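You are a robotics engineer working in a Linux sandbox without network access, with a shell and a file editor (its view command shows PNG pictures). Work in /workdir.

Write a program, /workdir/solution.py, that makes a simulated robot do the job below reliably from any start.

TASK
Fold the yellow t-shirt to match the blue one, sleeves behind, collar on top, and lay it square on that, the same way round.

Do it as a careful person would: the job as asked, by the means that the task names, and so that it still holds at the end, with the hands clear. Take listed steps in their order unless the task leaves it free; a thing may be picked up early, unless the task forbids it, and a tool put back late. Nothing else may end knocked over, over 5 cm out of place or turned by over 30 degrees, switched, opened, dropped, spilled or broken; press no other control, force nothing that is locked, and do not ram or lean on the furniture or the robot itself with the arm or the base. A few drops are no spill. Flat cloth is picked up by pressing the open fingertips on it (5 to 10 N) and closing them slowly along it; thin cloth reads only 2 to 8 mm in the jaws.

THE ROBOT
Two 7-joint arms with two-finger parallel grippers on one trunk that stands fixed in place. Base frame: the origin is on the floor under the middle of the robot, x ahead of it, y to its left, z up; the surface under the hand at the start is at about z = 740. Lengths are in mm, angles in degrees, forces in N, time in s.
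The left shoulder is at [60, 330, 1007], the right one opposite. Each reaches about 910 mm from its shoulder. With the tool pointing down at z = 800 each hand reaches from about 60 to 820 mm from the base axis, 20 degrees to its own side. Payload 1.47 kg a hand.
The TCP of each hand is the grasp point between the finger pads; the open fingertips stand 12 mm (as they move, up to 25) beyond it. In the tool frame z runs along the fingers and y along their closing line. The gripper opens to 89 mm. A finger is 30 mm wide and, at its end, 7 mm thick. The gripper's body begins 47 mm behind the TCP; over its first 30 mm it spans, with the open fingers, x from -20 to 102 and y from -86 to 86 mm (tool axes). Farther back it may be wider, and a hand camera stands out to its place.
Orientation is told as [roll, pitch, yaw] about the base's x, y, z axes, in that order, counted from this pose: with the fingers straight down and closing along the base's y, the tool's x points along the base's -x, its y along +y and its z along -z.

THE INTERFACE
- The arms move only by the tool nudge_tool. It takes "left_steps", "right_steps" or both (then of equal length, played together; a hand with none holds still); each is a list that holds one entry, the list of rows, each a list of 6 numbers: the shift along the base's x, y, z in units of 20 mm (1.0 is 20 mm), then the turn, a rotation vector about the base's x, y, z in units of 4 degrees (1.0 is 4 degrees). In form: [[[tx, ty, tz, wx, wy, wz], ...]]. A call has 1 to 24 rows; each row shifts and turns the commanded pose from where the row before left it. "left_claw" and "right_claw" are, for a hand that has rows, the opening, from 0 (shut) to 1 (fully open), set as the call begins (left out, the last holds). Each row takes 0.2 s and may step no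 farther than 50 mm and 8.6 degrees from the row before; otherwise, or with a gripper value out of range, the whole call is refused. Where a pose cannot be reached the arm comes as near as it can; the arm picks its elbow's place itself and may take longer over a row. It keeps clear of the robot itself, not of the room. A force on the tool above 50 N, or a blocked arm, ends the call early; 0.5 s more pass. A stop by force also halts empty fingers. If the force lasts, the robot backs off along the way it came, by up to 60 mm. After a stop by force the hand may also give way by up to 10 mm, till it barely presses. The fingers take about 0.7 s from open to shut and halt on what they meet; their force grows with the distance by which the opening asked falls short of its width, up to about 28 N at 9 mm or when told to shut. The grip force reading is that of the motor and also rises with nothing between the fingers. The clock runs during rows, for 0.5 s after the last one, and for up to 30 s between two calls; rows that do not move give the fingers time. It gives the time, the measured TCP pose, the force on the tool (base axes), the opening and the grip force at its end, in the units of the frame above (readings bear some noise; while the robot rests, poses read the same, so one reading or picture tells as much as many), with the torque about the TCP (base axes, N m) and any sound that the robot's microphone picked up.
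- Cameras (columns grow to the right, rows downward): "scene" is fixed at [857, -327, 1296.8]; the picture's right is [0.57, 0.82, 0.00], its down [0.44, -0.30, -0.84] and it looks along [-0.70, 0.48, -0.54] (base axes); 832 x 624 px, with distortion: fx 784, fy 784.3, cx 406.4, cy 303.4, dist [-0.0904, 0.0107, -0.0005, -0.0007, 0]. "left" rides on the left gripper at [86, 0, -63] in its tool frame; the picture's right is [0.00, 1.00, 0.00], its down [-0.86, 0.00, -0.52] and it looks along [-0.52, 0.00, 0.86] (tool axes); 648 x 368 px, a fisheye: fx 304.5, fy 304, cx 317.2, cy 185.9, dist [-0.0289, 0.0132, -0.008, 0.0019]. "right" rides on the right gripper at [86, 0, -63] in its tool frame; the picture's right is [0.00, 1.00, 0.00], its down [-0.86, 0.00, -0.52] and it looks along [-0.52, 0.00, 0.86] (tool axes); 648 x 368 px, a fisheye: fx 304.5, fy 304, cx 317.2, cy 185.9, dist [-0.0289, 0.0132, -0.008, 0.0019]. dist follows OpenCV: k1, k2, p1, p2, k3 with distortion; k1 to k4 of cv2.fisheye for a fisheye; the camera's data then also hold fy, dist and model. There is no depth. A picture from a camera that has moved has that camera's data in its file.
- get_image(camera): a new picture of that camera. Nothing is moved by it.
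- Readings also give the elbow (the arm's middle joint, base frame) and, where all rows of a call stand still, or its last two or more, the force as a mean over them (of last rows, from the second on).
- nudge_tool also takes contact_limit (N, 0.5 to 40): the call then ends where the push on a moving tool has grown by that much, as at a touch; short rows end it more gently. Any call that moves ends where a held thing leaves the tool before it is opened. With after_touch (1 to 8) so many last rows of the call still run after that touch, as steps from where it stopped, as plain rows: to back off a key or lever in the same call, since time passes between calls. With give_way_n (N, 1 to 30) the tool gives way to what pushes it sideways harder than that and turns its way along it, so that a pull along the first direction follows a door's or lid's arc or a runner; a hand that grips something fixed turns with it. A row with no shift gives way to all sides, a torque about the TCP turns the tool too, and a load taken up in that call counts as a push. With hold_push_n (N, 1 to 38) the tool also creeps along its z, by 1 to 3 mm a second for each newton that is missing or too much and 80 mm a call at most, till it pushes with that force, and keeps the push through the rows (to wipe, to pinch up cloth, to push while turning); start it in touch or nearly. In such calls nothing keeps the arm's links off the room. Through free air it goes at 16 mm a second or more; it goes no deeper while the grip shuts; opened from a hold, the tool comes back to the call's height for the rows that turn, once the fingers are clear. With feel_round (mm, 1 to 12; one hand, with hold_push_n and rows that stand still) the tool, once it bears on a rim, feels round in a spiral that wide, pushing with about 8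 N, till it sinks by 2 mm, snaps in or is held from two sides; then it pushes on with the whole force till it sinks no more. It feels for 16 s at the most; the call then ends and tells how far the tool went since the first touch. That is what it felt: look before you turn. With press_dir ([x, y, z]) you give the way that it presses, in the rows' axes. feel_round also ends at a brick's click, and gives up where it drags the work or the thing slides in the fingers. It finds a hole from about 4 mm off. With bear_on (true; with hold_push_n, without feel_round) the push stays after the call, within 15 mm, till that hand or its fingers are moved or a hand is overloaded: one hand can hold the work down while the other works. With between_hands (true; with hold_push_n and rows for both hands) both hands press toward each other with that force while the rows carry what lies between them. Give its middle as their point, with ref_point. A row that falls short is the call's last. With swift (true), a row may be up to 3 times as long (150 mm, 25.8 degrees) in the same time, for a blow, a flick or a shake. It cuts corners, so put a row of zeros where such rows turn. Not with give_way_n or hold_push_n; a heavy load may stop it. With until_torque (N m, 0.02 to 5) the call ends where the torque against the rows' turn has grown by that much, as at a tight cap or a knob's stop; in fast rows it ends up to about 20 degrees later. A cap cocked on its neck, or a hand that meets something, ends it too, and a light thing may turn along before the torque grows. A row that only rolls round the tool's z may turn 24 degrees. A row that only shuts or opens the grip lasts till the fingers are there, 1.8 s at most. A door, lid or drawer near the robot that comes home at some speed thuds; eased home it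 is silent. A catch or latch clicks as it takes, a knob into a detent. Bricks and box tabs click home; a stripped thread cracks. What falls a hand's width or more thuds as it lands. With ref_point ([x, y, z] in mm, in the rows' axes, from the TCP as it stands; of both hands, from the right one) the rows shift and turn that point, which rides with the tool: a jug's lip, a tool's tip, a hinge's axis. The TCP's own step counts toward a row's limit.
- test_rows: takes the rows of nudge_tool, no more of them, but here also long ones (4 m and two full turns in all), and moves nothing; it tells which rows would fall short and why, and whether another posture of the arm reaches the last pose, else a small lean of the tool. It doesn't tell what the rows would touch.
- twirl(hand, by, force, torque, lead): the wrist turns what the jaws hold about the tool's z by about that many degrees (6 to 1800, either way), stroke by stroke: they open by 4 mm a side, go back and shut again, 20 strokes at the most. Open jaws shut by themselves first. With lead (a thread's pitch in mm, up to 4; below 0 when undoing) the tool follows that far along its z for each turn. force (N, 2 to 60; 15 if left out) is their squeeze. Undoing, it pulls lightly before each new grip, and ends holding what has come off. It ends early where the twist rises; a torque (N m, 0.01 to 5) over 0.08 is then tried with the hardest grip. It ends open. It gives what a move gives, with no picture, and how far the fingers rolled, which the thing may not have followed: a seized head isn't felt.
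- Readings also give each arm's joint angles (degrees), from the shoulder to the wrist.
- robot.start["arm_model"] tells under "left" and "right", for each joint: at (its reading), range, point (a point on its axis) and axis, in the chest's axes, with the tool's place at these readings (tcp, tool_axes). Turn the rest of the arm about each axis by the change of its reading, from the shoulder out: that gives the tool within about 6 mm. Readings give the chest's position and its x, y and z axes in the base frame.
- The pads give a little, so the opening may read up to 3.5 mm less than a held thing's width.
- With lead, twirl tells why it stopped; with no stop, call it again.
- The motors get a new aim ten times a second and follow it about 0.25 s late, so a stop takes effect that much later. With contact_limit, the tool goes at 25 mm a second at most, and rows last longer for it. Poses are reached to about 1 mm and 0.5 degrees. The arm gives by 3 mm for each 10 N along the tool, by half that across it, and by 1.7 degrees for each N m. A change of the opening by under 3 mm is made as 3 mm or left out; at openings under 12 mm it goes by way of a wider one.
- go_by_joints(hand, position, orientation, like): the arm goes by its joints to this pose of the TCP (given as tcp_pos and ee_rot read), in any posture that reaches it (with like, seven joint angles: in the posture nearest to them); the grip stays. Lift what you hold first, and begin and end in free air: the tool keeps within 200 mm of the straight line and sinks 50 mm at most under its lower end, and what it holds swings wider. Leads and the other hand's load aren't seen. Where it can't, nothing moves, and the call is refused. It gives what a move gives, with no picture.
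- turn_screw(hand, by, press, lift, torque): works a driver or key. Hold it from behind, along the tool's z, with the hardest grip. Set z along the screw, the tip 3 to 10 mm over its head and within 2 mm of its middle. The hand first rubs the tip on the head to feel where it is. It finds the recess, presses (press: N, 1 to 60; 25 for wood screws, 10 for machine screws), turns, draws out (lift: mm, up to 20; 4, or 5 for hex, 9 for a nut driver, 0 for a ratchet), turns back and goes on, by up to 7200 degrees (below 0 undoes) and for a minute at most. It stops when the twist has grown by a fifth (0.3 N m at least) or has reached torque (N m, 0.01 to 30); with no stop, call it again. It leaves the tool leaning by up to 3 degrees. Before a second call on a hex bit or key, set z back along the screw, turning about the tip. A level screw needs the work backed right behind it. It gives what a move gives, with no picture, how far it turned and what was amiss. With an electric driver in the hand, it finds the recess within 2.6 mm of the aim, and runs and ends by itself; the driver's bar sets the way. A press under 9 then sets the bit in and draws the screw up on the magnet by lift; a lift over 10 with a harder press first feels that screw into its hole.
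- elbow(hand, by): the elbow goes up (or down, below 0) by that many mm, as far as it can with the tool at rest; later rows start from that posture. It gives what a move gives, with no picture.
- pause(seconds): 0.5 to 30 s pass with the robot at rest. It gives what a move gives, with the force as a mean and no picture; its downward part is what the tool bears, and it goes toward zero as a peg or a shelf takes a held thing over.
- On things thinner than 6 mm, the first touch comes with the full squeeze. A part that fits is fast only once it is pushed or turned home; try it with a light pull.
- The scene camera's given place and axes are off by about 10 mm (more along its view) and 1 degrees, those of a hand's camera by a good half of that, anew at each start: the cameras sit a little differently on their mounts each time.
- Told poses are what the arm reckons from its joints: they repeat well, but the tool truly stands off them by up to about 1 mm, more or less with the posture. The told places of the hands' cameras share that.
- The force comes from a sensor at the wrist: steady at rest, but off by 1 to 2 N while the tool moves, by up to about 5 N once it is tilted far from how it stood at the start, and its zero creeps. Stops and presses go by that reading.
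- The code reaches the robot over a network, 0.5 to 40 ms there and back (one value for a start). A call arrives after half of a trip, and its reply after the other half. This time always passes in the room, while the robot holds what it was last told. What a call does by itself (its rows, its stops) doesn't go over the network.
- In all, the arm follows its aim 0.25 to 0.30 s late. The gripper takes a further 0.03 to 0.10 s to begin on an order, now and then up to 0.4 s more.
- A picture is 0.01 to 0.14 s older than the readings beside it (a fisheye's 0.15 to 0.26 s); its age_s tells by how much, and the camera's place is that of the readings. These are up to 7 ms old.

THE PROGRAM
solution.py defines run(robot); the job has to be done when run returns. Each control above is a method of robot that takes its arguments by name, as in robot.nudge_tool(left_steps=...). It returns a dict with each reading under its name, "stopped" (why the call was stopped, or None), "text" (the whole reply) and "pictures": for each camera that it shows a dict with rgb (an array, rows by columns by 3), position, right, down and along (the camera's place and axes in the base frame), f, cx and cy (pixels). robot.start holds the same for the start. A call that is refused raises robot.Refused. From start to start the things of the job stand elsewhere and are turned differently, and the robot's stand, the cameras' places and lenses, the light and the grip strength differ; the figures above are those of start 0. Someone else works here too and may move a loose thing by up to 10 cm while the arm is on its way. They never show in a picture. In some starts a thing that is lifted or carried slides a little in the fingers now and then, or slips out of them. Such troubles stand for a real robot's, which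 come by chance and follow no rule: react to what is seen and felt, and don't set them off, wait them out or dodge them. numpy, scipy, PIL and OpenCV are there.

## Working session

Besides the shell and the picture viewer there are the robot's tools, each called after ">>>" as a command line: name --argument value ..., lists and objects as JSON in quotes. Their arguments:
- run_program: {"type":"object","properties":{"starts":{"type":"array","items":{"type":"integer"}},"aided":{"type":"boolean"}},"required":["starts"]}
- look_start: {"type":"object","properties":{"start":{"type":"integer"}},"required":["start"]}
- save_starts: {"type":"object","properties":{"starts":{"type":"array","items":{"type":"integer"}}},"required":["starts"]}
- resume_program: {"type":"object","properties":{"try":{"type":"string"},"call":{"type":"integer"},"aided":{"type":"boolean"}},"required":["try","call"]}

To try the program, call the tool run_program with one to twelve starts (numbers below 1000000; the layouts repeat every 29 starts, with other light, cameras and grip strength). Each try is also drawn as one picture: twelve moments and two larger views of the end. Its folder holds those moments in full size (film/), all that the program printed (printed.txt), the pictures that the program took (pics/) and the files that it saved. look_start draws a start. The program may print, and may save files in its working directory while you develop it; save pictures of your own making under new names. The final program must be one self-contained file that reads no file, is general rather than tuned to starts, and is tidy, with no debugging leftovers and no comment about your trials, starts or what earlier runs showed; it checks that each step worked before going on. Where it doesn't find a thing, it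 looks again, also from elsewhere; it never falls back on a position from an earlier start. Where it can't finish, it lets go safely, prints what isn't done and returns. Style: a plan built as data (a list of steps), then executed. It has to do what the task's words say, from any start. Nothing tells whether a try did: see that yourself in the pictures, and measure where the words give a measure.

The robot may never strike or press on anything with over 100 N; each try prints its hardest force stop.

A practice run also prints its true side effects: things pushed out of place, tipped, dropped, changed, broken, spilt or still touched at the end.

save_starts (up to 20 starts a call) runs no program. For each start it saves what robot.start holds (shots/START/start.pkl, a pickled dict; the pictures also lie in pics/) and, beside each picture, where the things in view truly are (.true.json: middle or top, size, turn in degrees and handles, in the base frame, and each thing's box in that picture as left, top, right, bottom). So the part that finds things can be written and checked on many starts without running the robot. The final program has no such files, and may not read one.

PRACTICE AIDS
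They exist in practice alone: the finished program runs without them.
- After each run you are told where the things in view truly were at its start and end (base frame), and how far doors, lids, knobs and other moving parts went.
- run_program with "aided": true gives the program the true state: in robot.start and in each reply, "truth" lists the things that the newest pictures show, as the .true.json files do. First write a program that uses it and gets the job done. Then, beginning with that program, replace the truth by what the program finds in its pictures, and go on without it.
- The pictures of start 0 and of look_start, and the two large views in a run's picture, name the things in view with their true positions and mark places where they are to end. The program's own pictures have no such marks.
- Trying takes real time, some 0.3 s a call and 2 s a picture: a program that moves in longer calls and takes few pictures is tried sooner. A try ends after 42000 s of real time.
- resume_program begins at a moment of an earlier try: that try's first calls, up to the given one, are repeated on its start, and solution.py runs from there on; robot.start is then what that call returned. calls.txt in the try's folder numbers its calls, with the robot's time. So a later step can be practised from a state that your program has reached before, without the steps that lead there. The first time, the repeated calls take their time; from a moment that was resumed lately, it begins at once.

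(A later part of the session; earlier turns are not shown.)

>>> run_program --starts '[0,1,2,3,4,5,6,7,8,9,10,11]' --aided true

```text
start 0: the program ran to its end; ended at 15 s after 10 calls; force stops 0; side effects: none; picture: runs/005_start0/film.png
truly, at the start (base frame, mm): yellow t-shirt middle [525.0, 89.0, 766.0], its own corners (two of the hem, then the upper outer ends) [[541.0, 79.0, 741.0], [518.0, 142.0, 741.0], [503.0, 181.0, 745.0], [577.0, 5.0, 741.0]], the middle of its top edge [545.0, 202.0, 741.0], 24% lying open; folded blue t-shirt middle [552.0, -238.0, 771.0], turned -116.0 degrees; folded green t-shirt middle [561.0, -234.0, 750.0], turned -119.0 degrees
truly, at the end (base frame, mm): yellow t-shirt middle [525.0, 89.0, 766.0], its own corners (two of the hem, then the upper outer ends) [[541.0, 79.0, 741.0], [518.0, 142.0, 741.0], [503.0, 181.0, 745.0], [577.0, 5.0, 741.0]], the middle of its top edge [545.0, 202.0, 741.0], 24% lying open; folded blue t-shirt middle [552.0, -238.0, 771.0], turned -116.0 degrees; folded green t-shirt middle [561.0, -234.0, 750.0], turned -119.0 degrees
7, 35.2, -153.2]
left_elbow: [185.1, 456.2, 1246.1]
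right_tcp_pos: [423.6, -186.1, 1060.6]
right_ee_rot: [0.0, 0.0, -0.2]
right_ft_force: [0.0, -0.2, -0.1]
right_mean force: [-0.01, -0.17, -0.06]
right_moment: [0.02, 0.0, -0.02]
right_grip_width: 88.8
right_grip_force: 0.0
right_joint angles: [82.5, -28.6, -48.2, 118.1, -21.1, 82.4, -138.8]
right_elbow: [85.1, -444.1, 1281.1]
left joints allow a turn about the tool's z of: [30.0, -350.0]
chest position: [-0.1, -0.1, 1007.0]
chest axes: [[1.0, 0.0, 0.0002], [0.0, 1.0, 0.0001], [-0.0002, -0.0001, 1.0]]
[  12.4 sim   10.6] shut stop=stopped in row 2 (left hand): the held thing left the tool; the commanded pose is now the measured one | l [495.2, 359.2, 764.4] [-0.1, -0.1, 0.2] F[0.0, 0.2, 0.8] w0.0 g21.4 | r [423.8, -186.1, 1060.6] [0.0, 0.0, -0.2] F[0.0, -0.3, -0.1] w88.8 g0.0
clock: 10.6
left_tcp_pos: [495.2, 359.2, 764.4]
left_ee_rot: [-0.1, -0.1, 0.2]
left_ft_force: [0.0, 0.2, 0.8]
left_mean force: [-14.22, -0.03, 37.43]
left_moment: [-0.03, 0.0, 0.01]
left_grip_width: 0.0
left_grip_force: 21.4
left_joint angles: [118.9, -28.1, -124.8, 133.7, -40.6, 36.4, -154.5]
left_elbow: [177.1, 452.9, 1250.9]
right_tcp_pos: [423.8, -186.1, 1060.6]
right_ee_rot: [0.0, 0.0, -0.2]
right_ft_force: [0.0, -0.3, -0.1]
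right_mean force: [0.49, 0.17, -0.33]
right_moment: [0.05, 0.0, -0.01]
right_grip_width: 88.8
right_grip_force: 0.0
right_joint angles: [82.5, -28.6, -48.2, 118.1, -21.1, 82.4, -138.8]
right_elbow: [85.1, -444.1, 1281.1]
left joints allow a turn about the tool's z of: [30.0, -350.0]
chest position: [0.1, -0.0, 1007.0]
chest axes: [[1.0, 0.0, 0.0], [0.0, 1.0, 0.0], [0.0, 0.0, 1.0]]
stopped in row 2 (left hand): the held thing left the tool; the commanded pose is now the measured one
[  13.7 sim   11.7] up stop=None | l [495.3, 358.7, 803.5] [0.0, -0.2, 0.2] F[0.2, 0.3, -0.1] w0.0 g21.3 | r [423.9, -186.1, 1060.6] [0.0, 0.0, -0.2] F[-0.1, -0.2, 0.1] w88.8 g0.0
[  15.6 sim   12.8] open stop=None | l [495.3, 358.6, 803.4] [0.0, -0.2, 0.2] F[0.2, 0.4, -0.2] w44.0 g0.0 | r [423.8, -186.0, 1060.6] [0.0, 0.0, -0.2] F[-0.2, -0.1, 0.0] w88.8 g0.0
[  17.2 sim   13.9] shut stop=None | l [495.3, 358.6, 803.4] [0.0, -0.2, 0.2] F[0.1, 0.4, 0.0] w0.0 g22.6 | r [423.8, -186.0, 1060.6] [0.0, 0.0, -0.2] F[-0.1, -0.3, -0.1] w88.8 g0.0
[  17.8 sim   14.7] still stop=None | l [495.3, 358.6, 803.4] [0.0, -0.2, 0.2] F[0.0, 0.3, -0.2] w0.0 g22.8 | r [423.8, -186.0, 1060.6] [0.0, 0.0, -0.2] F[-0.1, -0.3, -0.2] w88.8 g0.0
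wall 22:49:28

start 1: the program ran to its end; ended at 13 s after 10 calls; force stops 0; side effects: none; picture: runs/005_start1/film.png
truly, at the start (base frame, mm): yellow t-shirt middle [490.0, 69.0, 766.0], its own corners (two of the hem, then the upper outer ends) [[509.0, 70.0, 741.0], [456.0, 110.0, 741.0], [422.0, 135.0, 745.0], [579.0, 26.0, 741.0]], the middle of its top edge [446.0, 175.0, 741.0], 24% lying open; folded blue t-shirt middle [508.0, -228.0, 771.0], turned -117.0 degrees; folded green t-shirt middle [516.0, -224.0, 750.0], turned -120.0 degrees
truly, at the end (base frame, mm): yellow t-shirt middle [490.0, 69.0, 766.0], its own corners (two of the hem, then the upper outer ends) [[509.0, 70.0, 741.0], [456.0, 110.0, 741.0], [422.0, 135.0, 745.0], [579.0, 26.0, 741.0]], the middle of its top edge [446.0, 175.0, 741.0], 24% lying open; folded blue t-shirt middle [508.0, -228.0, 771.0], turned -117.0 degrees; folded green t-shirt middle [516.0, -224.0, 750.0], turned -120.0 degrees
h: 72.0
left_grip_force: 0.9
left_joint angles: [119.9, -21.9, -125.1, 141.5, -36.6, 30.7, -154.6]
left_elbow: [166.2, 428.0, 1268.0]
right_tcp_pos: [429.2, -173.4, 1076.6]
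right_ee_rot: [0.0, 0.0, 0.0]
right_ft_force: [-0.2, 0.1, 0.1]
right_mean force: [-0.16, 0.12, 0.06]
right_moment: [-0.02, -0.03, 0.01]
right_grip_width: 88.8
right_grip_force: 0.0
right_joint angles: [83.8, -25.4, -48.6, 113.9, -18.9, 83.9, -139.7]
right_elbow: [89.0, -428.0, 1286.8]
left joints allow a turn about the tool's z of: [40.0, -350.0]
chest position: [-0.1, -0.0, 1006.9]
chest axes: [[1.0, 0.0, 0.0001], [0.0, 1.0, 0.0001], [-0.0001, -0.0001, 1.0]]
[  10.9 sim    9.5] shut stop=stopped in row 1 (left hand): the held thing left the tool; the commanded pose is now the measured one | l [461.2, 338.2, 764.4] [0.0, 0.1, -0.2] F[-3.0, 0.5, 7.0] w0.0 g22.8 | r [429.1, -173.4, 1076.6] [0.0, 0.0, 0.0] F[0.0, 0.1, 0.0] w88.8 g0.1
clock: 9.5
left_tcp_pos: [461.2, 338.2, 764.4]
left_ee_rot: [0.0, 0.1, -0.2]
left_ft_force: [-3.0, 0.5, 7.0]
left_moment: [-0.04, -0.05, 0.02]
left_grip_width: 0.0
left_grip_force: 22.8
left_joint angles: [118.4, -21.2, -123.1, 141.4, -35.1, 31.7, -155.9]
left_elbow: [161.8, 426.0, 1269.9]
right_tcp_pos: [429.1, -173.4, 1076.6]
right_ee_rot: [0.0, 0.0, 0.0]
right_ft_force: [0.0, 0.1, 0.0]
right_moment: [-0.02, -0.01, 0.01]
right_grip_width: 88.8
right_grip_force: 0.1
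right_joint angles: [83.8, -25.4, -48.6, 113.9, -18.9, 83.9, -139.7]
right_elbow: [89.0, -428.0, 1286.8]
left joints allow a turn about the tool's z of: [40.0, -350.0]
chest position: [-0.1, 0.1, 1006.9]
chest axes: [[1.0, 0.0, 0.0002], [0.0, 1.0, 0.0], [-0.0002, 0.0, 1.0]]
stopped in row 1 (left hand): the held thing left the tool; the commanded pose is now the measured one
[  11.9 sim   10.4] up stop=None | l [461.4, 338.5, 803.0] [0.1, 0.0, -0.2] F[0.1, 0.2, -0.2] w0.0 g22.7 | r [429.4, -173.4, 1076.7] [0.0, 0.0, 0.0] F[-0.1, 0.1, -0.2] w88.8 g0.0
[  13.2 sim   11.6] open stop=None | l [461.6, 338.0, 803.1] [0.1, 0.0, -0.2] F[0.1, 0.0, 0.0] w44.4 g0.1 | r [429.3, -173.3, 1076.6] [0.0, 0.0, 0.0] F[-0.2, 0.1, -0.2] w88.8 g0.0
[  15.2 sim   12.7] shut stop=None | l [461.6, 338.0, 803.1] [0.1, 0.0, -0.2] F[0.2, -0.1, -0.2] w0.0 g14.8 | r [429.3, -173.3, 1076.6] [0.0, 0.0, 0.0] F[0.0, 0.2, -0.2] w88.8 g0.1
[  16.2 sim   13.5] still stop=None | l [461.8, 337.8, 803.0] [0.0, 0.0, -0.2] F[0.2, 0.1, -0.1] w0.0 g14.5 | r [429.3, -173.3, 1076.6] [0.0, 0.0, 0.0] F[-0.2, 0.3, -0.2] w88.8 g0.1
wall 22:49:26

start 2: the program ran to its end; ended at 15 s after 10 calls; force stops 0; side effects: none; picture: runs/005_start2/film.png
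truly, at the start (base frame, mm): yellow t-shirt middle [601.0, 139.0, 766.0], its own corners (two of the hem, then the upper outer ends) [[617.0, 128.0, 741.0], [598.0, 192.0, 741.0], [585.0, 232.0, 745.0], [647.0, 52.0, 741.0]], the middle of its top edge [629.0, 250.0, 741.0], 24% lying open; folded blue t-shirt middle [584.0, -102.0, 771.0], turned -90.0 degrees; folded green t-shirt middle [594.0, -100.0, 750.0], turned -93.0 degrees
truly, at the end (base frame, mm): yellow t-shirt middle [601.0, 139.0, 766.0], its own corners (two of the hem, then the upper outer ends) [[617.0, 128.0, 741.0], [598.0, 192.0, 741.0], [585.0, 232.0, 745.0], [647.0, 52.0, 741.0]], the middle of its top edge [629.0, 250.0, 741.0], 24% lying open; folded blue t-shirt middle [584.0, -102.0, 771.0], turned -90.0 degrees; folded green t-shirt middle [594.0, -100.0, 750.0], turned -93.0 degrees
t: [-0.1, 0.0, 0.0]
left_ft_force: [-4.0, -0.6, 7.9]
left_mean force: [-3.17, -0.48, 6.36]
left_moment: [0.0, 0.09, -0.01]
left_grip_width: 53.2
left_grip_force: 1.4
left_joint angles: [-17.2, 27.4, 8.5, 117.5, -6.6, 35.5, 175.7]
left_elbow: [234.8, 375.8, 1243.2]
right_tcp_pos: [510.1, -58.4, 1103.6]
right_ee_rot: [0.0, -0.1, 0.0]
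right_ft_force: [-0.4, -0.1, 0.4]
right_mean force: [-0.38, -0.14, 0.4]
right_moment: [0.02, -0.06, 0.0]
right_grip_width: 88.8
right_grip_force: 0.0
right_joint angles: [5.1, 11.8, 30.3, 81.7, -6.0, 88.0, -144.8]
right_elbow: [161.1, -294.1, 1285.0]
left joints allow a turn about the tool's z of: [360.0, -40.0]
chest position: [-0.3, -0.1, 1006.9]
chest axes: [[1.0, 0.0, 0.0002], [0.0, 1.0, 0.0001], [-0.0002, -0.0001, 1.0]]
[  11.9 sim   11.2] shut stop=None | l [572.9, 408.4, 764.6] [0.0, -0.2, 0.0] F[0.2, -0.5, 8.0] w0.0 g23.1 | r [510.2, -58.4, 1103.6] [0.0, -0.1, 0.0] F[-0.2, -0.1, 0.1] w88.8 g0.1
clock: 11.2
left_tcp_pos: [572.9, 408.4, 764.6]
left_ee_rot: [0.0, -0.2, 0.0]
left_ft_force: [0.2, -0.5, 8.0]
left_mean force: [1.08, -0.63, 6.75]
left_moment: [0.0, 0.14, 0.0]
left_grip_width: 0.0
left_grip_force: 23.1
left_joint angles: [-17.0, 27.2, 8.4, 117.4, -6.6, 35.5, 175.9]
left_elbow: [234.9, 375.1, 1243.9]
right_tcp_pos: [510.2, -58.4, 1103.6]
right_ee_rot: [0.0, -0.1, 0.0]
right_ft_force: [-0.2, -0.1, 0.1]
right_mean force: [-0.25, -0.18, 0.11]
right_moment: [0.02, -0.03, 0.0]
right_grip_width: 88.8
right_grip_force: 0.1
right_joint angles: [5.1, 11.8, 30.3, 81.7, -6.0, 88.0, -144.8]
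right_elbow: [161.1, -294.1, 1285.0]
left joints allow a turn about the tool's z of: [360.0, -40.0]
chest position: [-0.2, -0.1, 1006.9]
chest axes: [[1.0, 0.0, 0.0001], [0.0, 1.0, 0.0001], [-0.0001, -0.0001, 1.0]]
[  13.3 sim   12.2] up stop=None | l [570.4, 408.7, 800.3] [0.0, -0.1, 0.0] F[0.1, -0.3, -0.4] w0.0 g22.6 | r [510.5, -58.2, 1103.5] [0.0, -0.1, 0.0] F[-0.3, -0.1, 0.2] w88.8 g0.1
[  15.3 sim   13.4] open stop=None | l [571.2, 408.5, 800.7] [0.0, -0.2, 0.0] F[-0.1, 0.0, 0.0] w44.9 g0.0 | r [510.3, -58.3, 1103.5] [0.0, -0.1, 0.0] F[-0.4, 0.0, 0.1] w88.8 g0.0
[  16.7 sim   14.6] shut stop=None | l [571.2, 408.5, 800.7] [0.0, -0.2, 0.0] F[0.1, -0.1, 0.2] w0.0 g22.2 | r [510.3, -58.3, 1103.5] [0.0, -0.1, 0.0] F[-0.4, -0.1, 0.1] w88.8 g0.1
[  17.4 sim   15.3] still stop=None | l [571.2, 408.5, 800.7] [0.0, -0.2, 0.0] F[-0.1, -0.3, 0.0] w0.0 g22.6 | r [510.4, -58.3, 1103.5] [0.0, -0.1, 0.0] F[-0.3, -0.1, 0.2] w88.8 g0.0
wall 22:49:28

start 3: the program ran to its end; ended at 13 s after 10 calls; force stops 0; side effects: none; picture: runs/005_start3/film.png
truly, at the start (base frame, mm): yellow t-shirt middle [586.0, -35.0, 766.0], its own corners (two of the hem, then the upper outer ends) [[604.0, -40.0, 741.0], [564.0, 14.0, 741.0], [539.0, 47.0, 745.0], [659.0, -101.0, 741.0]], the middle of its top edge [573.0, 79.0, 741.0], 24% lying open; folded blue t-shirt middle [533.0, -388.0, 771.0], turned -100.0 degrees; folded green t-shirt middle [543.0, -390.0, 750.0], turned -103.0 degrees
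truly, at the end (base frame, mm): yellow t-shirt middle [586.0, -35.0, 766.0], its own corners (two of the hem, then the upper outer ends) [[604.0, -40.0, 741.0], [564.0, 14.0, 741.0], [539.0, 47.0, 745.0], [659.0, -101.0, 741.0]], the middle of its top edge [573.0, 79.0, 741.0], 24% lying open; folded blue t-shirt middle [533.0, -388.0, 771.0], turned -100.0 degrees; folded green t-shirt middle [543.0, -390.0, 750.0], turned -103.0 degrees
1, 0.0, -0.2]
left_ft_force: [-2.5, 1.3, 7.7]
left_mean force: [-2.12, 0.98, 6.13]
left_moment: [-0.01, 0.08, -0.01]
left_grip_width: 40.3
left_grip_force: 1.3
left_joint angles: [23.0, 25.8, -12.2, 120.2, 9.1, 34.8, -175.7]
left_elbow: [223.9, 272.1, 1247.9]
right_tcp_pos: [426.9, -178.8, 1060.6]
right_ee_rot: [0.0, -0.1, 0.0]
right_ft_force: [-0.1, -0.1, 0.3]
right_mean force: [-0.11, -0.06, 0.08]
right_moment: [0.02, -0.01, 0.0]
right_grip_width: 88.7
right_grip_force: 0.2
right_joint angles: [83.3, -27.1, -48.8, 117.2, -20.3, 81.8, -139.2]
right_elbow: [87.1, -436.9, 1284.2]
left joints allow a turn about the tool's z of: [50.0, -360.0]
chest position: [-0.1, -0.1, 1007.1]
chest axes: [[1.0, 0.0, 0.0002], [0.0, 1.0, 0.0], [-0.0002, 0.0, 1.0]]
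[   9.3 sim    9.2] shut stop=None | l [557.5, 234.8, 764.4] [0.0, -0.1, -0.2] F[0.3, -0.1, 6.3] w0.0 g21.5 | r [427.0, -178.8, 1060.5] [0.0, -0.1, 0.0] F[-0.1, 0.0, 0.1] w88.7 g0.1
clock: 9.2
left_tcp_pos: [557.5, 234.8, 764.4]
left_ee_rot: [0.0, -0.1, -0.2]
left_ft_force: [0.3, -0.1, 6.3]
left_mean force: [0.05, -0.1, 6.75]
left_moment: [0.03, 0.1, 0.0]
left_grip_width: 0.0
left_grip_force: 21.5
left_joint angles: [22.8, 25.8, -12.1, 120.2, 9.2, 34.7, -175.8]
left_elbow: [224.1, 273.0, 1247.9]
right_tcp_pos: [427.0, -178.8, 1060.5]
right_ee_rot: [0.0, -0.1, 0.0]
right_ft_force: [-0.1, 0.0, 0.1]
right_mean force: [-0.14, -0.09, 0.05]
right_moment: [0.01, -0.02, 0.0]
right_grip_width: 88.7
right_grip_force: 0.1
right_joint angles: [83.3, -27.1, -48.8, 117.2, -20.3, 81.8, -139.2]
right_elbow: [87.1, -436.9, 1284.2]
left joints allow a turn about the tool's z of: [50.0, -360.0]
chest position: [0.0, -0.1, 1007.1]
chest axes: [[1.0, 0.0, 0.0001], [0.0, 1.0, 0.0], [-0.0001, 0.0, 1.0]]
[  10.2 sim   10.1] up stop=None | l [556.2, 234.2, 801.4] [0.0, -0.1, -0.3] F[0.0, 0.2, -0.1] w0.0 g22.2 | r [427.1, -178.8, 1060.5] [0.0, -0.1, 0.0] F[-0.2, 0.0, 0.1] w88.7 g0.1
[  11.1 sim   11.3] open stop=None | l [556.4, 234.5, 801.1] [0.0, -0.1, -0.2] F[-0.1, 0.0, -0.1] w44.5 g0.0 | r [427.1, -178.8, 1060.5] [0.0, -0.1, 0.0] F[-0.1, -0.1, -0.1] w88.7 g0.0
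[  12.5 sim   12.4] shut stop=None | l [556.4, 234.5, 801.1] [0.0, -0.1, -0.2] F[-0.2, 0.0, -0.1] w0.0 g22.9 | r [427.1, -178.8, 1060.5] [0.0, -0.1, 0.0] F[-0.1, 0.0, -0.1] w88.7 g0.1
[  13.2 sim   13.2] still stop=None | l [556.4, 234.5, 801.1] [0.0, -0.1, -0.2] F[-0.1, 0.1, 0.0] w0.0 g22.7 | r [427.1, -178.8, 1060.5] [0.0, -0.1, 0.0] F[-0.1, -0.1, 0.0] w88.7 g0.0
wall 22:50:04

start 4: the program ran to its end; ended at 14 s after 10 calls; force stops 0; side effects: none; picture: runs/005_start4/film.png
truly, at the start (base frame, mm): yellow t-shirt middle [552.0, 238.0, 766.0], its own corners (two of the hem, then the upper outer ends) [[569.0, 228.0, 741.0], [542.0, 290.0, 741.0], [525.0, 329.0, 745.0], [608.0, 156.0, 741.0]], the middle of its top edge [566.0, 351.0, 741.0], 24% lying open; folded blue t-shirt middle [570.0, 16.0, 771.0], turned -118.0 degrees; folded green t-shirt middle [579.0, 19.0, 750.0], turned -121.0 degrees
truly, at the end (base frame, mm): yellow t-shirt middle [552.0, 238.0, 766.0], its own corners (two of the hem, then the upper outer ends) [[569.0, 228.0, 741.0], [542.0, 290.0, 741.0], [525.0, 329.0, 745.0], [608.0, 156.0, 741.0]], the middle of its top edge [566.0, 351.0, 741.0], 24% lying open; folded blue t-shirt middle [570.0, 16.0, 771.0], turned -118.0 degrees; folded green t-shirt middle [579.0, 19.0, 750.0], turned -121.0 degrees
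.0, -0.1, 0.0]
left_ft_force: [-1.9, 0.1, 7.5]
left_mean force: [-1.67, -0.09, 6.15]
left_moment: [-0.14, 0.14, -0.01]
left_grip_width: 27.3
left_grip_force: 0.8
left_joint angles: [-50.9, 27.5, 29.9, 121.9, -22.8, 36.0, 175.0]
left_elbow: [191.0, 450.0, 1245.9]
right_tcp_pos: [388.9, 45.9, 1066.8]
right_ee_rot: [-0.1, -0.1, 0.1]
right_ft_force: [0.1, -0.3, 0.0]
right_mean force: [-0.06, -0.14, -0.02]
right_moment: [0.05, 0.01, 0.0]
right_grip_width: 88.7
right_grip_force: 0.1
right_joint angles: [44.2, 4.1, 4.9, 95.8, -0.5, 80.2, -130.9]
right_elbow: [109.0, -276.0, 1296.0]
left joints allow a turn about the tool's z of: [360.0, -60.0]
chest position: [-0.3, -0.1, 1007.1]
chest axes: [[1.0, 0.0, 0.0002], [0.0, 1.0, 0.0001], [-0.0002, -0.0001, 1.0]]
[  10.3 sim   10.1] shut stop=None | l [523.1, 506.8, 764.0] [0.1, 0.0, 0.0] F[-1.5, -2.8, 7.1] w0.0 g22.0 | r [388.9, 45.8, 1066.8] [-0.1, -0.1, 0.1] F[-0.2, 0.1, -0.1] w88.7 g0.1
clock: 10.1
left_tcp_pos: [523.1, 506.8, 764.0]
left_ee_rot: [0.1, 0.0, 0.0]
left_ft_force: [-1.5, -2.8, 7.1]
left_mean force: [-1.17, -2.91, 6.6]
left_moment: [-0.17, 0.13, 0.02]
left_grip_width: 0.0
left_grip_force: 22.0
left_joint angles: [-50.5, 27.5, 29.7, 121.9, -23.0, 35.9, 175.3]
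left_elbow: [191.9, 448.9, 1245.9]
right_tcp_pos: [388.9, 45.8, 1066.8]
right_ee_rot: [-0.1, -0.1, 0.1]
right_ft_force: [-0.2, 0.1, -0.1]
right_mean force: [-0.06, -0.14, -0.02]
right_moment: [0.0, -0.04, 0.01]
right_grip_width: 88.7
right_grip_force: 0.1
right_joint angles: [44.2, 4.1, 4.9, 95.8, -0.5, 80.2, -130.9]
right_elbow: [109.0, -276.0, 1296.0]
left joints allow a turn about the tool's z of: [360.0, -60.0]
chest position: [-0.2, -0.2, 1007.1]
chest axes: [[1.0, 0.0, 0.0002], [0.0, 1.0, 0.0002], [-0.0002, -0.0002, 1.0]]
[  11.2 sim   11.0] up stop=None | l [521.9, 507.9, 799.9] [0.2, -0.1, 0.0] F[-0.2, 0.3, -0.2] w0.0 g21.8 | r [389.1, 46.0, 1066.7] [-0.1, -0.1, 0.1] F[-0.1, -0.2, 0.1] w88.7 g0.1
[  12.9 sim   12.2] open stop=None | l [522.2, 508.2, 801.3] [0.2, -0.1, 0.0] F[-0.2, 0.4, -0.1] w44.4 g0.0 | r [389.1, 46.0, 1066.7] [-0.1, -0.1, 0.1] F[0.1, -0.1, 0.0] w88.7 g0.1
[  14.0 sim   13.4] shut stop=None | l [522.2, 508.2, 801.3] [0.2, -0.1, 0.0] F[0.1, 0.4, -0.1] w0.0 g19.9 | r [389.1, 46.0, 1066.7] [-0.1, -0.1, 0.1] F[0.1, 0.0, 0.1] w88.7 g0.0
[  14.7 sim   14.1] still stop=None | l [522.2, 508.2, 801.3] [0.2, -0.1, 0.0] F[-0.1, 0.3, -0.3] w0.0 g20.2 | r [389.1, 46.0, 1066.7] [-0.1, -0.1, 0.1] F[0.1, 0.1, -0.1] w88.7 g0.0
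wall 22:50:06

start 5: the program ran to its end; ended at 13 s after 10 calls; force stops 0; side effects: none; picture: runs/005_start5/film.png
truly, at the start (base frame, mm): yellow t-shirt middle [474.0, 136.0, 766.0], its own corners (two of the hem, then the upper outer ends) [[493.0, 132.0, 741.0], [451.0, 184.0, 741.0], [425.0, 217.0, 745.0], [550.0, 72.0, 741.0]], the middle of its top edge [458.0, 250.0, 741.0], 24% lying open; folded blue t-shirt middle [463.0, -223.0, 771.0], turned -98.0 degrees; folded green t-shirt middle [473.0, -227.0, 750.0], turned -101.0 degrees
truly, at the end (base frame, mm): yellow t-shirt middle [474.0, 136.0, 766.0], its own corners (two of the hem, then the upper outer ends) [[493.0, 132.0, 741.0], [451.0, 184.0, 741.0], [425.0, 217.0, 745.0], [550.0, 72.0, 741.0]], the middle of its top edge [458.0, 250.0, 741.0], 24% lying open; folded blue t-shirt middle [463.0, -223.0, 771.0], turned -98.0 degrees; folded green t-shirt middle [473.0, -227.0, 750.0], turned -101.0 degrees
ee_rot: [0.0, 0.0, 0.0]
left_ft_force: [-3.4, 0.4, 9.1]
left_mean force: [-2.93, 0.44, 7.73]
left_moment: [0.01, 0.09, 0.02]
left_grip_width: 12.9
left_grip_force: 0.6
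left_joint angles: [95.3, -29.7, -110.7, 141.9, -49.4, 37.7, -155.6]
left_elbow: [123.9, 486.0, 1251.9]
right_tcp_pos: [452.1, -97.8, 1025.6]
right_ee_rot: [0.0, 0.0, 0.0]
right_ft_force: [0.1, 0.0, -0.1]
right_mean force: [0.03, -0.16, -0.06]
right_moment: [0.01, 0.01, 0.01]
right_grip_width: 88.9
right_grip_force: 0.0
right_joint angles: [30.5, -4.4, 0.1, 112.2, 0.0, 72.2, -149.4]
right_elbow: [86.0, -314.9, 1303.3]
left joints allow a turn about the tool's z of: [30.0, -360.0]
chest position: [-0.3, 0.1, 1007.2]
chest axes: [[1.0, 0.0, 0.0002], [0.0, 1.0, 0.0001], [-0.0002, -0.0001, 1.0]]
[   9.6 sim    9.1] shut stop=None | l [444.2, 406.6, 764.3] [0.2, -0.2, 0.0] F[-1.1, 1.5, 6.6] w0.0 g22.5 | r [452.2, -97.7, 1025.6] [0.0, 0.0, 0.0] F[0.0, -0.2, -0.1] w88.9 g0.0
clock: 9.1
left_tcp_pos: [444.2, 406.6, 764.3]
left_ee_rot: [0.2, -0.2, 0.0]
left_ft_force: [-1.1, 1.5, 6.6]
left_mean force: [-1.12, 1.6, 6.35]
left_moment: [0.03, 0.12, 0.0]
left_grip_width: 0.0
left_grip_force: 22.5
left_joint angles: [95.3, -29.7, -111.0, 142.0, -49.9, 37.3, -155.4]
left_elbow: [123.9, 486.0, 1251.9]
right_tcp_pos: [452.2, -97.7, 1025.6]
right_ee_rot: [0.0, 0.0, 0.0]
right_ft_force: [0.0, -0.2, -0.1]
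right_mean force: [0.02, -0.2, -0.05]
right_moment: [0.03, 0.0, 0.01]
right_grip_width: 88.9
right_grip_force: 0.0
right_joint angles: [30.5, -4.4, 0.1, 112.2, 0.0, 72.2, -149.4]
right_elbow: [86.0, -314.9, 1303.3]
left joints allow a turn about the tool's z of: [30.0, -360.0]
chest position: [-0.2, 0.2, 1007.2]
chest axes: [[1.0, 0.0, 0.0001], [0.0, 1.0, 0.0001], [-0.0001, -0.0001, 1.0]]
[  10.9 sim   10.1] up stop=None | l [443.7, 406.2, 802.0] [0.1, -0.4, 0.0] F[-0.3, -0.4, -0.2] w0.0 g22.6 | r [452.4, -97.6, 1025.6] [0.0, 0.0, 0.0] F[0.0, -0.4, 0.1] w88.9 g0.2
[  12.0 sim   11.3] open stop=None | l [443.8, 406.2, 801.9] [0.0, -0.4, 0.0] F[-0.1, -0.2, -0.1] w44.5 g0.1 | r [452.3, -97.6, 1025.5] [0.0, 0.0, 0.0] F[0.0, -0.3, 0.2] w88.9 g0.1
[  14.0 sim   12.4] shut stop=None | l [443.8, 406.2, 801.9] [0.0, -0.4, 0.0] F[-0.3, -0.1, -0.1] w0.0 g21.6 | r [452.3, -97.6, 1025.5] [0.0, 0.0, 0.0] F[0.2, -0.1, 0.1] w88.9 g0.0
[  15.2 sim   13.2] still stop=None | l [443.8, 406.2, 801.9] [0.0, -0.4, 0.0] F[-0.2, 0.2, -0.1] w0.0 g21.8 | r [452.3, -97.7, 1025.5] [0.0, 0.0, 0.0] F[0.2, -0.2, 0.0] w88.9 g0.1
wall 22:49:20

start 6: the program ran to its end; ended at 14 s after 10 calls; force stops 0; side effects: none; picture: runs/005_start6/film.png
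truly, at the start (base frame, mm): yellow t-shirt middle [609.0, 119.0, 766.0], its own corners (two of the hem, then the upper outer ends) [[628.0, 120.0, 741.0], [574.0, 159.0, 741.0], [539.0, 183.0, 745.0], [699.0, 79.0, 741.0]], the middle of its top edge [562.0, 224.0, 741.0], 24% lying open; folded blue t-shirt middle [638.0, -192.0, 771.0], turned -62.0 degrees; folded green t-shirt middle [644.0, -187.0, 750.0], turned -65.0 degrees
truly, at the end (base frame, mm): yellow t-shirt middle [609.0, 119.0, 766.0], its own corners (two of the hem, then the upper outer ends) [[628.0, 120.0, 741.0], [574.0, 159.0, 741.0], [539.0, 183.0, 745.0], [699.0, 79.0, 741.0]], the middle of its top edge [562.0, 224.0, 741.0], 24% lying open; folded blue t-shirt middle [638.0, -192.0, 771.0], turned -62.0 degrees; folded green t-shirt middle [644.0, -187.0, 750.0], turned -65.0 degrees
: [0.2, 0.1, -0.1]
left_ft_force: [-3.5, 0.4, 8.3]
left_mean force: [-2.98, 0.19, 6.82]
left_moment: [0.02, 0.2, 0.0]
left_grip_width: 0.0
left_grip_force: 22.9
left_joint angles: [120.5, -47.8, -121.1, 112.6, -53.5, 52.4, -152.0]
left_elbow: [218.1, 509.9, 1184.1]
right_tcp_pos: [384.3, -73.8, 1080.3]
right_ee_rot: [0.0, 0.0, 0.0]
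right_ft_force: [0.0, -0.3, -0.1]
right_mean force: [-0.03, 0.01, -0.01]
right_moment: [0.04, -0.01, 0.0]
right_grip_width: 88.8
right_grip_force: 0.0
right_joint angles: [39.2, -12.7, -0.8, 111.7, -0.2, 80.9, -141.5]
right_elbow: [50.0, -339.2, 1304.0]
left joints allow a turn about the tool's z of: [30.0, -360.0]
chest position: [-0.2, -0.1, 1007.1]
chest axes: [[1.0, 0.0, 0.0002], [0.0, 1.0, 0.0001], [-0.0002, -0.0001, 1.0]]
[  10.4 sim    9.0] shut stop=None | l [578.4, 389.3, 764.1] [0.2, 0.0, -0.1] F[-3.0, 0.4, 6.6] w0.0 g22.1 | r [384.3, -73.7, 1080.2] [0.0, 0.0, 0.0] F[0.0, 0.2, 0.1] w88.8 g0.0
clock: 9.0
left_tcp_pos: [578.4, 389.3, 764.1]
left_ee_rot: [0.2, 0.0, -0.1]
left_ft_force: [-3.0, 0.4, 6.6]
left_mean force: [-3.08, 0.26, 6.96]
left_moment: [-0.01, 0.12, 0.01]
left_grip_width: 0.0
left_grip_force: 22.1
left_joint angles: [120.5, -47.8, -121.1, 112.6, -53.5, 52.4, -152.0]
left_elbow: [218.1, 509.9, 1184.1]
right_tcp_pos: [384.3, -73.7, 1080.2]
right_ee_rot: [0.0, 0.0, 0.0]
right_ft_force: [0.0, 0.2, 0.1]
right_mean force: [-0.05, -0.01, 0.02]
right_moment: [-0.03, 0.0, 0.0]
right_grip_width: 88.8
right_grip_force: 0.0
right_joint angles: [39.2, -12.7, -0.8, 111.7, -0.2, 80.9, -141.5]
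right_elbow: [50.0, -339.2, 1304.0]
left joints allow a turn about the tool's z of: [30.0, -360.0]
chest position: [-0.2, -0.1, 1007.1]
chest axes: [[1.0, 0.0, 0.0002], [0.0, 1.0, 0.0001], [-0.0002, -0.0001, 1.0]]
[  11.4 sim    9.9] up stop=None | l [578.7, 388.9, 800.6] [0.2, -0.1, 0.0] F[-0.1, -0.1, -0.3] w0.0 g22.6 | r [384.5, -73.6, 1080.2] [0.0, 0.0, 0.0] F[-0.3, 0.4, 0.0] w88.8 g0.2
[  12.4 sim   11.1] open stop=None | l [579.0, 388.8, 800.6] [0.1, -0.1, 0.0] F[0.1, -0.2, -0.1] w44.4 g0.1 | r [384.5, -73.7, 1080.2] [0.0, 0.0, 0.0] F[-0.1, 0.1, 0.0] w88.8 g0.1
[  14.5 sim   12.8] shut stop=None | l [579.0, 388.8, 800.6] [0.1, -0.1, 0.0] F[0.1, -0.2, -0.4] w0.0 g22.5 | r [384.5, -73.7, 1080.2] [0.0, 0.0, 0.0] F[0.1, 0.0, 0.0] w88.8 g0.0
[  15.2 sim   13.5] still stop=None | l [579.0, 388.8, 800.6] [0.1, -0.1, 0.0] F[0.1, -0.1, 0.0] w0.0 g22.7 | r [384.5, -73.7, 1080.2] [0.0, 0.0, 0.0] F[-0.1, 0.0, 0.0] w88.8 g0.1
wall 22:50:06

start 7: the program ran to its end; ended at 14 s after 10 calls; force stops 0; side effects: none; picture: runs/005_start7/film.png
truly, at the start (base frame, mm): yellow t-shirt middle [622.0, 155.0, 766.0], its own corners (two of the hem, then the upper outer ends) [[640.0, 150.0, 741.0], [600.0, 204.0, 741.0], [575.0, 237.0, 745.0], [695.0, 89.0, 741.0]], the middle of its top edge [609.0, 269.0, 741.0], 24% lying open; folded blue t-shirt middle [589.0, -148.0, 771.0], turned -60.0 degrees; folded green t-shirt middle [595.0, -143.0, 750.0], turned -62.0 degrees
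truly, at the end (base frame, mm): yellow t-shirt middle [622.0, 155.0, 766.0], its own corners (two of the hem, then the upper outer ends) [[640.0, 150.0, 741.0], [600.0, 204.0, 741.0], [575.0, 237.0, 745.0], [695.0, 89.0, 741.0]], the middle of its top edge [609.0, 269.0, 741.0], 24% lying open; folded blue t-shirt middle [589.0, -148.0, 771.0], turned -60.0 degrees; folded green t-shirt middle [595.0, -143.0, 750.0], turned -62.0 degrees
[0.1, 14.9, 0.1]
left_ft_force: [-4.4, 0.5, 8.3]
left_mean force: [-3.56, 0.51, 6.65]
left_moment: [-0.05, -0.02, -0.05]
left_grip_width: 40.1
left_grip_force: 0.3
left_joint angles: [128.4, -58.4, -121.4, 90.6, -49.0, 77.3, -160.6]
left_elbow: [259.1, 508.9, 1137.0]
right_tcp_pos: [386.5, -60.2, 1080.8]
right_ee_rot: [0.0, 0.0, 0.0]
right_ft_force: [0.1, 0.1, -0.1]
right_mean force: [0.11, 0.15, -0.11]
right_moment: [-0.02, 0.01, 0.0]
right_grip_width: 88.7
right_grip_force: 0.1
right_joint angles: [35.3, -10.7, 3.8, 109.6, 0.7, 81.0, -141.1]
right_elbow: [55.9, -329.1, 1305.1]
left joints allow a turn about the tool's z of: [20.0, -360.0]
chest position: [-0.3, -0.2, 1007.0]
chest axes: [[1.0, 0.0, 0.0003], [0.0, 1.0, 0.0001], [-0.0003, -0.0001, 1.0]]
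[  10.3 sim   10.1] shut stop=None | l [592.9, 425.1, 767.4] [0.0, 14.4, 0.0] F[0.7, 0.5, 6.6] w0.0 g22.9 | r [386.7, -60.2, 1080.7] [0.0, 0.1, 0.0] F[0.1, 0.1, -0.1] w88.7 g0.0
clock: 10.1
left_tcp_pos: [592.9, 425.1, 767.4]
left_ee_rot: [0.0, 14.4, 0.0]
left_ft_force: [0.7, 0.5, 6.6]
left_mean force: [0.58, 0.44, 6.66]
left_moment: [-0.02, -0.16, -0.01]
left_grip_width: 0.0
left_grip_force: 22.9
left_joint angles: [128.1, -58.3, -121.2, 90.9, -49.2, 76.8, -160.6]
left_elbow: [258.0, 509.8, 1138.0]
right_tcp_pos: [386.7, -60.2, 1080.7]
right_ee_rot: [0.0, 0.1, 0.0]
right_ft_force: [0.1, 0.1, -0.1]
right_mean force: [0.11, 0.14, -0.11]
right_moment: [-0.01, 0.01, -0.01]
right_grip_width: 88.7
right_grip_force: 0.0
right_joint angles: [35.3, -10.6, 3.8, 109.6, 0.7, 81.0, -141.1]
right_elbow: [55.9, -329.1, 1305.1]
left joints allow a turn about the tool's z of: [20.0, -360.0]
chest position: [-0.2, -0.2, 1007.0]
chest axes: [[1.0, 0.0, 0.0001], [0.0, 1.0, 0.0001], [-0.0001, -0.0001, 1.0]]
[  11.3 sim   11.1] up stop=None | l [591.5, 424.9, 803.5] [0.1, 15.1, 0.0] F[-0.3, 0.3, -0.4] w0.0 g22.3 | r [386.8, -60.1, 1080.7] [0.0, 0.1, 0.0] F[0.0, 0.1, -0.2] w88.7 g0.1
[  13.0 sim   12.3] open stop=None | l [591.7, 425.2, 804.2] [0.1, 15.1, 0.0] F[-0.2, 0.1, -0.1] w44.8 g0.2 | r [386.8, -60.1, 1080.7] [0.0, 0.1, 0.0] F[0.1, 0.1, -0.1] w88.7 g0.2
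[  14.1 sim   13.5] shut stop=None | l [591.7, 425.2, 804.2] [0.1, 15.1, 0.0] F[-0.1, 0.0, -0.1] w0.0 g22.8 | r [386.8, -60.1, 1080.7] [0.0, 0.1, 0.0] F[0.1, 0.1, -0.1] w88.7 g0.1
[  14.9 sim   14.2] still stop=None | l [591.7, 425.2, 804.2] [0.1, 15.1, 0.0] F[-0.2, 0.0, -0.1] w0.0 g22.6 | r [386.8, -60.1, 1080.7] [0.0, 0.1, 0.0] F[0.1, 0.1, -0.2] w88.7 g0.0
wall 22:50:13

start 8: the program ran to its end; ended at 13 s after 10 calls; force stops 0; side effects: none; picture: runs/005_start8/film.png
truly, at the start (base frame, mm): yellow t-shirt middle [493.0, -56.0, 766.0], its own corners (two of the hem, then the upper outer ends) [[510.0, -62.0, 741.0], [475.0, -5.0, 741.0], [453.0, 30.0, 745.0], [560.0, -128.0, 741.0]], the middle of its top edge [490.0, 59.0, 741.0], 24% lying open; folded blue t-shirt middle [494.0, -379.0, 771.0], turned -87.0 degrees; folded green t-shirt middle [506.0, -373.0, 750.0], turned -89.0 degrees
truly, at the end (base frame, mm): yellow t-shirt middle [493.0, -56.0, 766.0], its own corners (two of the hem, then the upper outer ends) [[510.0, -62.0, 741.0], [475.0, -5.0, 741.0], [453.0, 30.0, 745.0], [560.0, -128.0, 741.0]], the middle of its top edge [490.0, 59.0, 741.0], 24% lying open; folded blue t-shirt middle [494.0, -379.0, 771.0], turned -87.0 degrees; folded green t-shirt middle [506.0, -373.0, 750.0], turned -89.0 degrees
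left_grip_force: 0.7
left_joint angles: [22.7, 31.0, -11.0, 109.5, 12.2, 70.2, -175.3]
left_elbow: [244.0, 264.0, 1232.1]
right_tcp_pos: [429.4, -173.3, 1006.6]
right_ee_rot: [0.0, -0.1, 0.0]
right_ft_force: [-0.1, 0.1, -0.1]
right_mean force: [-0.09, -0.08, 0.12]
right_moment: [-0.01, -0.01, 0.0]
right_grip_width: 88.8
right_grip_force: 0.1
right_joint angles: [82.4, -24.8, -51.1, 124.7, -20.1, 72.4, -139.7]
right_elbow: [88.1, -427.9, 1287.0]
left joints allow a turn about the tool's z of: [0.0, -360.0]
chest position: [-0.2, -0.0, 1006.9]
chest axes: [[1.0, 0.0, 0.0002], [0.0, 1.0, 0.0001], [-0.0002, -0.0001, 1.0]]
[   9.4 sim    8.7] shut stop=stopped in row 1 (left hand): the held thing left the tool; the commanded pose is now the measured one | l [463.7, 214.5, 769.1] [0.0, 29.7, 0.1] F[-0.2, -1.0, -0.8] w0.0 g21.5 | r [429.7, -173.3, 1006.5] [0.0, -0.1, 0.0] F[0.1, 0.0, 0.1] w88.8 g0.0
clock: 8.7
left_tcp_pos: [463.7, 214.5, 769.1]
left_ee_rot: [0.0, 29.7, 0.1]
left_ft_force: [-0.2, -1.0, -0.8]
left_moment: [0.11, 0.04, -0.06]
left_grip_width: 0.0
left_grip_force: 21.5
left_joint angles: [22.6, 30.8, -10.9, 109.7, 12.1, 69.9, -175.3]
left_elbow: [243.0, 264.1, 1232.0]
right_tcp_pos: [429.7, -173.3, 1006.5]
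right_ee_rot: [0.0, -0.1, 0.0]
right_ft_force: [0.1, 0.0, 0.1]
right_moment: [0.01, 0.01, 0.0]
right_grip_width: 88.8
right_grip_force: 0.0
right_joint angles: [82.4, -24.8, -51.1, 124.7, -20.1, 72.4, -139.7]
right_elbow: [88.1, -427.9, 1287.0]
left joints allow a turn about the tool's z of: [0.0, -360.0]
chest position: [0.1, -0.0, 1006.9]
chest axes: [[1.0, 0.0, -0.0001], [0.0, 1.0, 0.0], [0.0001, 0.0, 1.0]]
stopped in row 1 (left hand): the held thing left the tool; the commanded pose is now the measured one
[  10.6 sim    9.7] up stop=None | l [463.6, 214.3, 808.9] [0.0, 29.5, 0.1] F[-0.2, -0.8, -1.0] w0.0 g21.7 | r [429.7, -173.3, 1006.5] [0.0, -0.1, 0.0] F[-0.2, -0.1, 0.2] w88.8 g0.1
[  11.8 sim   10.9] open stop=None | l [464.6, 214.4, 809.6] [0.0, 29.5, 0.1] F[-0.3, -0.9, -0.7] w44.8 g0.2 | r [429.6, -173.3, 1006.5] [0.0, -0.1, 0.0] F[-0.1, -0.1, 0.1] w88.8 g0.0
[  13.6 sim   12.1] shut stop=None | l [464.5, 214.4, 809.6] [0.0, 29.5, 0.1] F[-0.5, -1.1, -0.8] w0.0 g20.8 | r [429.6, -173.3, 1006.5] [0.0, -0.1, 0.0] F[-0.3, -0.1, 0.1] w88.8 g0.0
[  14.6 sim   12.9] still stop=None | l [464.5, 214.4, 809.6] [0.0, 29.5, 0.1] F[-0.4, -0.9, -0.6] w0.0 g20.5 | r [429.6, -173.3, 1006.5] [0.0, -0.1, 0.0] F[-0.2, -0.1, -0.2] w88.8 g0.1
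wall 22:49:24

start 9: the program ran to its end; ended at 15 s after 10 calls; force stops 0; side effects: none; picture: runs/005_start9/film.png
truly, at the start (base frame, mm): yellow t-shirt middle [498.0, 78.0, 766.0], its own corners (two of the hem, then the upper outer ends) [[517.0, 75.0, 741.0], [472.0, 124.0, 741.0], [443.0, 155.0, 745.0], [578.0, 20.0, 741.0]], the middle of its top edge [474.0, 190.0, 741.0], 24% lying open; folded blue t-shirt middle [465.0, -253.0, 771.0], turned -98.0 degrees; folded green t-shirt middle [474.0, -257.0, 750.0], turned -100.0 degrees
truly, at the end (base frame, mm): yellow t-shirt middle [498.0, 78.0, 766.0], its own corners (two of the hem, then the upper outer ends) [[517.0, 75.0, 741.0], [472.0, 124.0, 741.0], [443.0, 155.0, 745.0], [578.0, 20.0, 741.0]], the middle of its top edge [474.0, 190.0, 741.0], 24% lying open; folded blue t-shirt middle [465.0, -253.0, 771.0], turned -98.0 degrees; folded green t-shirt middle [474.0, -257.0, 750.0], turned -100.0 degrees
.0, -0.1]
left_ft_force: [-2.2, 1.3, 8.1]
left_mean force: [-1.8, 1.18, 7.0]
left_moment: [-0.08, 0.1, 0.05]
left_grip_width: 40.5
left_grip_force: 0.2
left_joint angles: [128.7, -78.6, -104.5, 89.1, -51.9, 113.0, -143.0]
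left_elbow: [280.9, 524.0, 1052.0]
right_tcp_pos: [365.5, -140.6, 1084.9]
right_ee_rot: [0.0, 0.0, 0.0]
right_ft_force: [-0.1, 0.2, 0.2]
right_mean force: [-0.01, 0.26, 0.21]
right_moment: [-0.03, -0.02, 0.0]
right_grip_width: 88.7
right_grip_force: 0.2
right_joint angles: [59.5, -25.1, -21.6, 119.9, -9.1, 83.8, -139.3]
right_elbow: [36.0, -408.9, 1293.0]
left joints allow a turn about the tool's z of: [40.0, -350.0]
chest position: [-0.2, 0.1, 1007.0]
chest axes: [[1.0, 0.0, 0.0002], [0.0, 1.0, 0.0001], [-0.0002, -0.0001, 1.0]]
[  10.5 sim   10.8] shut stop=None | l [469.2, 347.5, 767.6] [-0.1, 44.9, -0.2] F[0.4, -1.6, 6.4] w0.0 g22.8 | r [365.5, -140.7, 1084.9] [0.0, 0.0, 0.0] F[0.0, 0.3, 0.4] w88.7 g0.0
clock: 10.8
left_tcp_pos: [469.2, 347.5, 767.6]
left_ee_rot: [-0.1, 44.9, -0.2]
left_ft_force: [0.4, -1.6, 6.4]
left_mean force: [0.51, -1.63, 6.04]
left_moment: [-0.1, 0.04, 0.07]
left_grip_width: 0.0
left_grip_force: 22.8
left_joint angles: [128.9, -78.6, -104.5, 89.0, -51.9, 113.0, -143.0]
left_elbow: [280.9, 524.0, 1052.0]
right_tcp_pos: [365.5, -140.7, 1084.9]
right_ee_rot: [0.0, 0.0, 0.0]
right_ft_force: [0.0, 0.3, 0.4]
right_mean force: [0.0, 0.26, 0.21]
right_moment: [-0.04, 0.0, 0.0]
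right_grip_width: 88.7
right_grip_force: 0.0
right_joint angles: [59.5, -25.1, -21.6, 119.9, -9.1, 83.8, -139.3]
right_elbow: [36.0, -408.9, 1293.0]
left joints allow a turn about the tool's z of: [40.0, -350.0]
chest position: [-0.1, 0.1, 1007.0]
chest axes: [[1.0, 0.0, 0.0001], [0.0, 1.0, 0.0001], [-0.0001, -0.0001, 1.0]]
[  11.5 sim   11.7] up stop=None | l [467.7, 349.3, 804.5] [-0.1, 44.8, -0.1] F[-0.1, 0.5, -0.2] w0.0 g22.6 | r [365.6, -140.6, 1084.8] [0.0, 0.0, 0.0] F[0.0, 0.3, 0.1] w88.7 g0.0
[  12.9 sim   12.9] open stop=None | l [468.5, 348.5, 804.4] [-0.1, 44.8, -0.1] F[-0.1, 0.4, 0.2] w44.8 g0.0 | r [365.6, -140.6, 1084.9] [0.0, 0.0, 0.0] F[0.0, 0.3, 0.0] w88.7 g0.0
[  14.3 sim   14.1] shut stop=None | l [468.5, 348.5, 804.4] [-0.1, 44.8, -0.1] F[-0.1, 0.4, 0.1] w0.0 g21.2 | r [365.6, -140.6, 1084.9] [0.0, 0.0, 0.0] F[0.1, 0.3, 0.2] w88.7 g0.1
[  15.4 sim   14.9] still stop=None | l [468.5, 348.5, 804.4] [-0.1, 44.8, -0.1] F[-0.1, 0.4, 0.0] w0.0 g21.5 | r [365.6, -140.6, 1084.9] [0.0, 0.0, 0.0] F[0.1, 0.2, 0.1] w88.7 g0.1
wall 22:50:06

start 10: the program ran to its end; ended at 13 s after 10 calls; force stops 0; side effects: none; picture: runs/005_start10/film.png
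truly, at the start (base frame, mm): yellow t-shirt middle [461.0, 65.0, 766.0], its own corners (two of the hem, then the upper outer ends) [[477.0, 53.0, 741.0], [460.0, 118.0, 741.0], [449.0, 159.0, 745.0], [504.0, -25.0, 741.0]], the middle of its top edge [493.0, 175.0, 741.0], 24% lying open; folded blue t-shirt middle [559.0, -288.0, 771.0], turned -95.0 degrees; folded green t-shirt middle [569.0, -290.0, 750.0], turned -98.0 degrees
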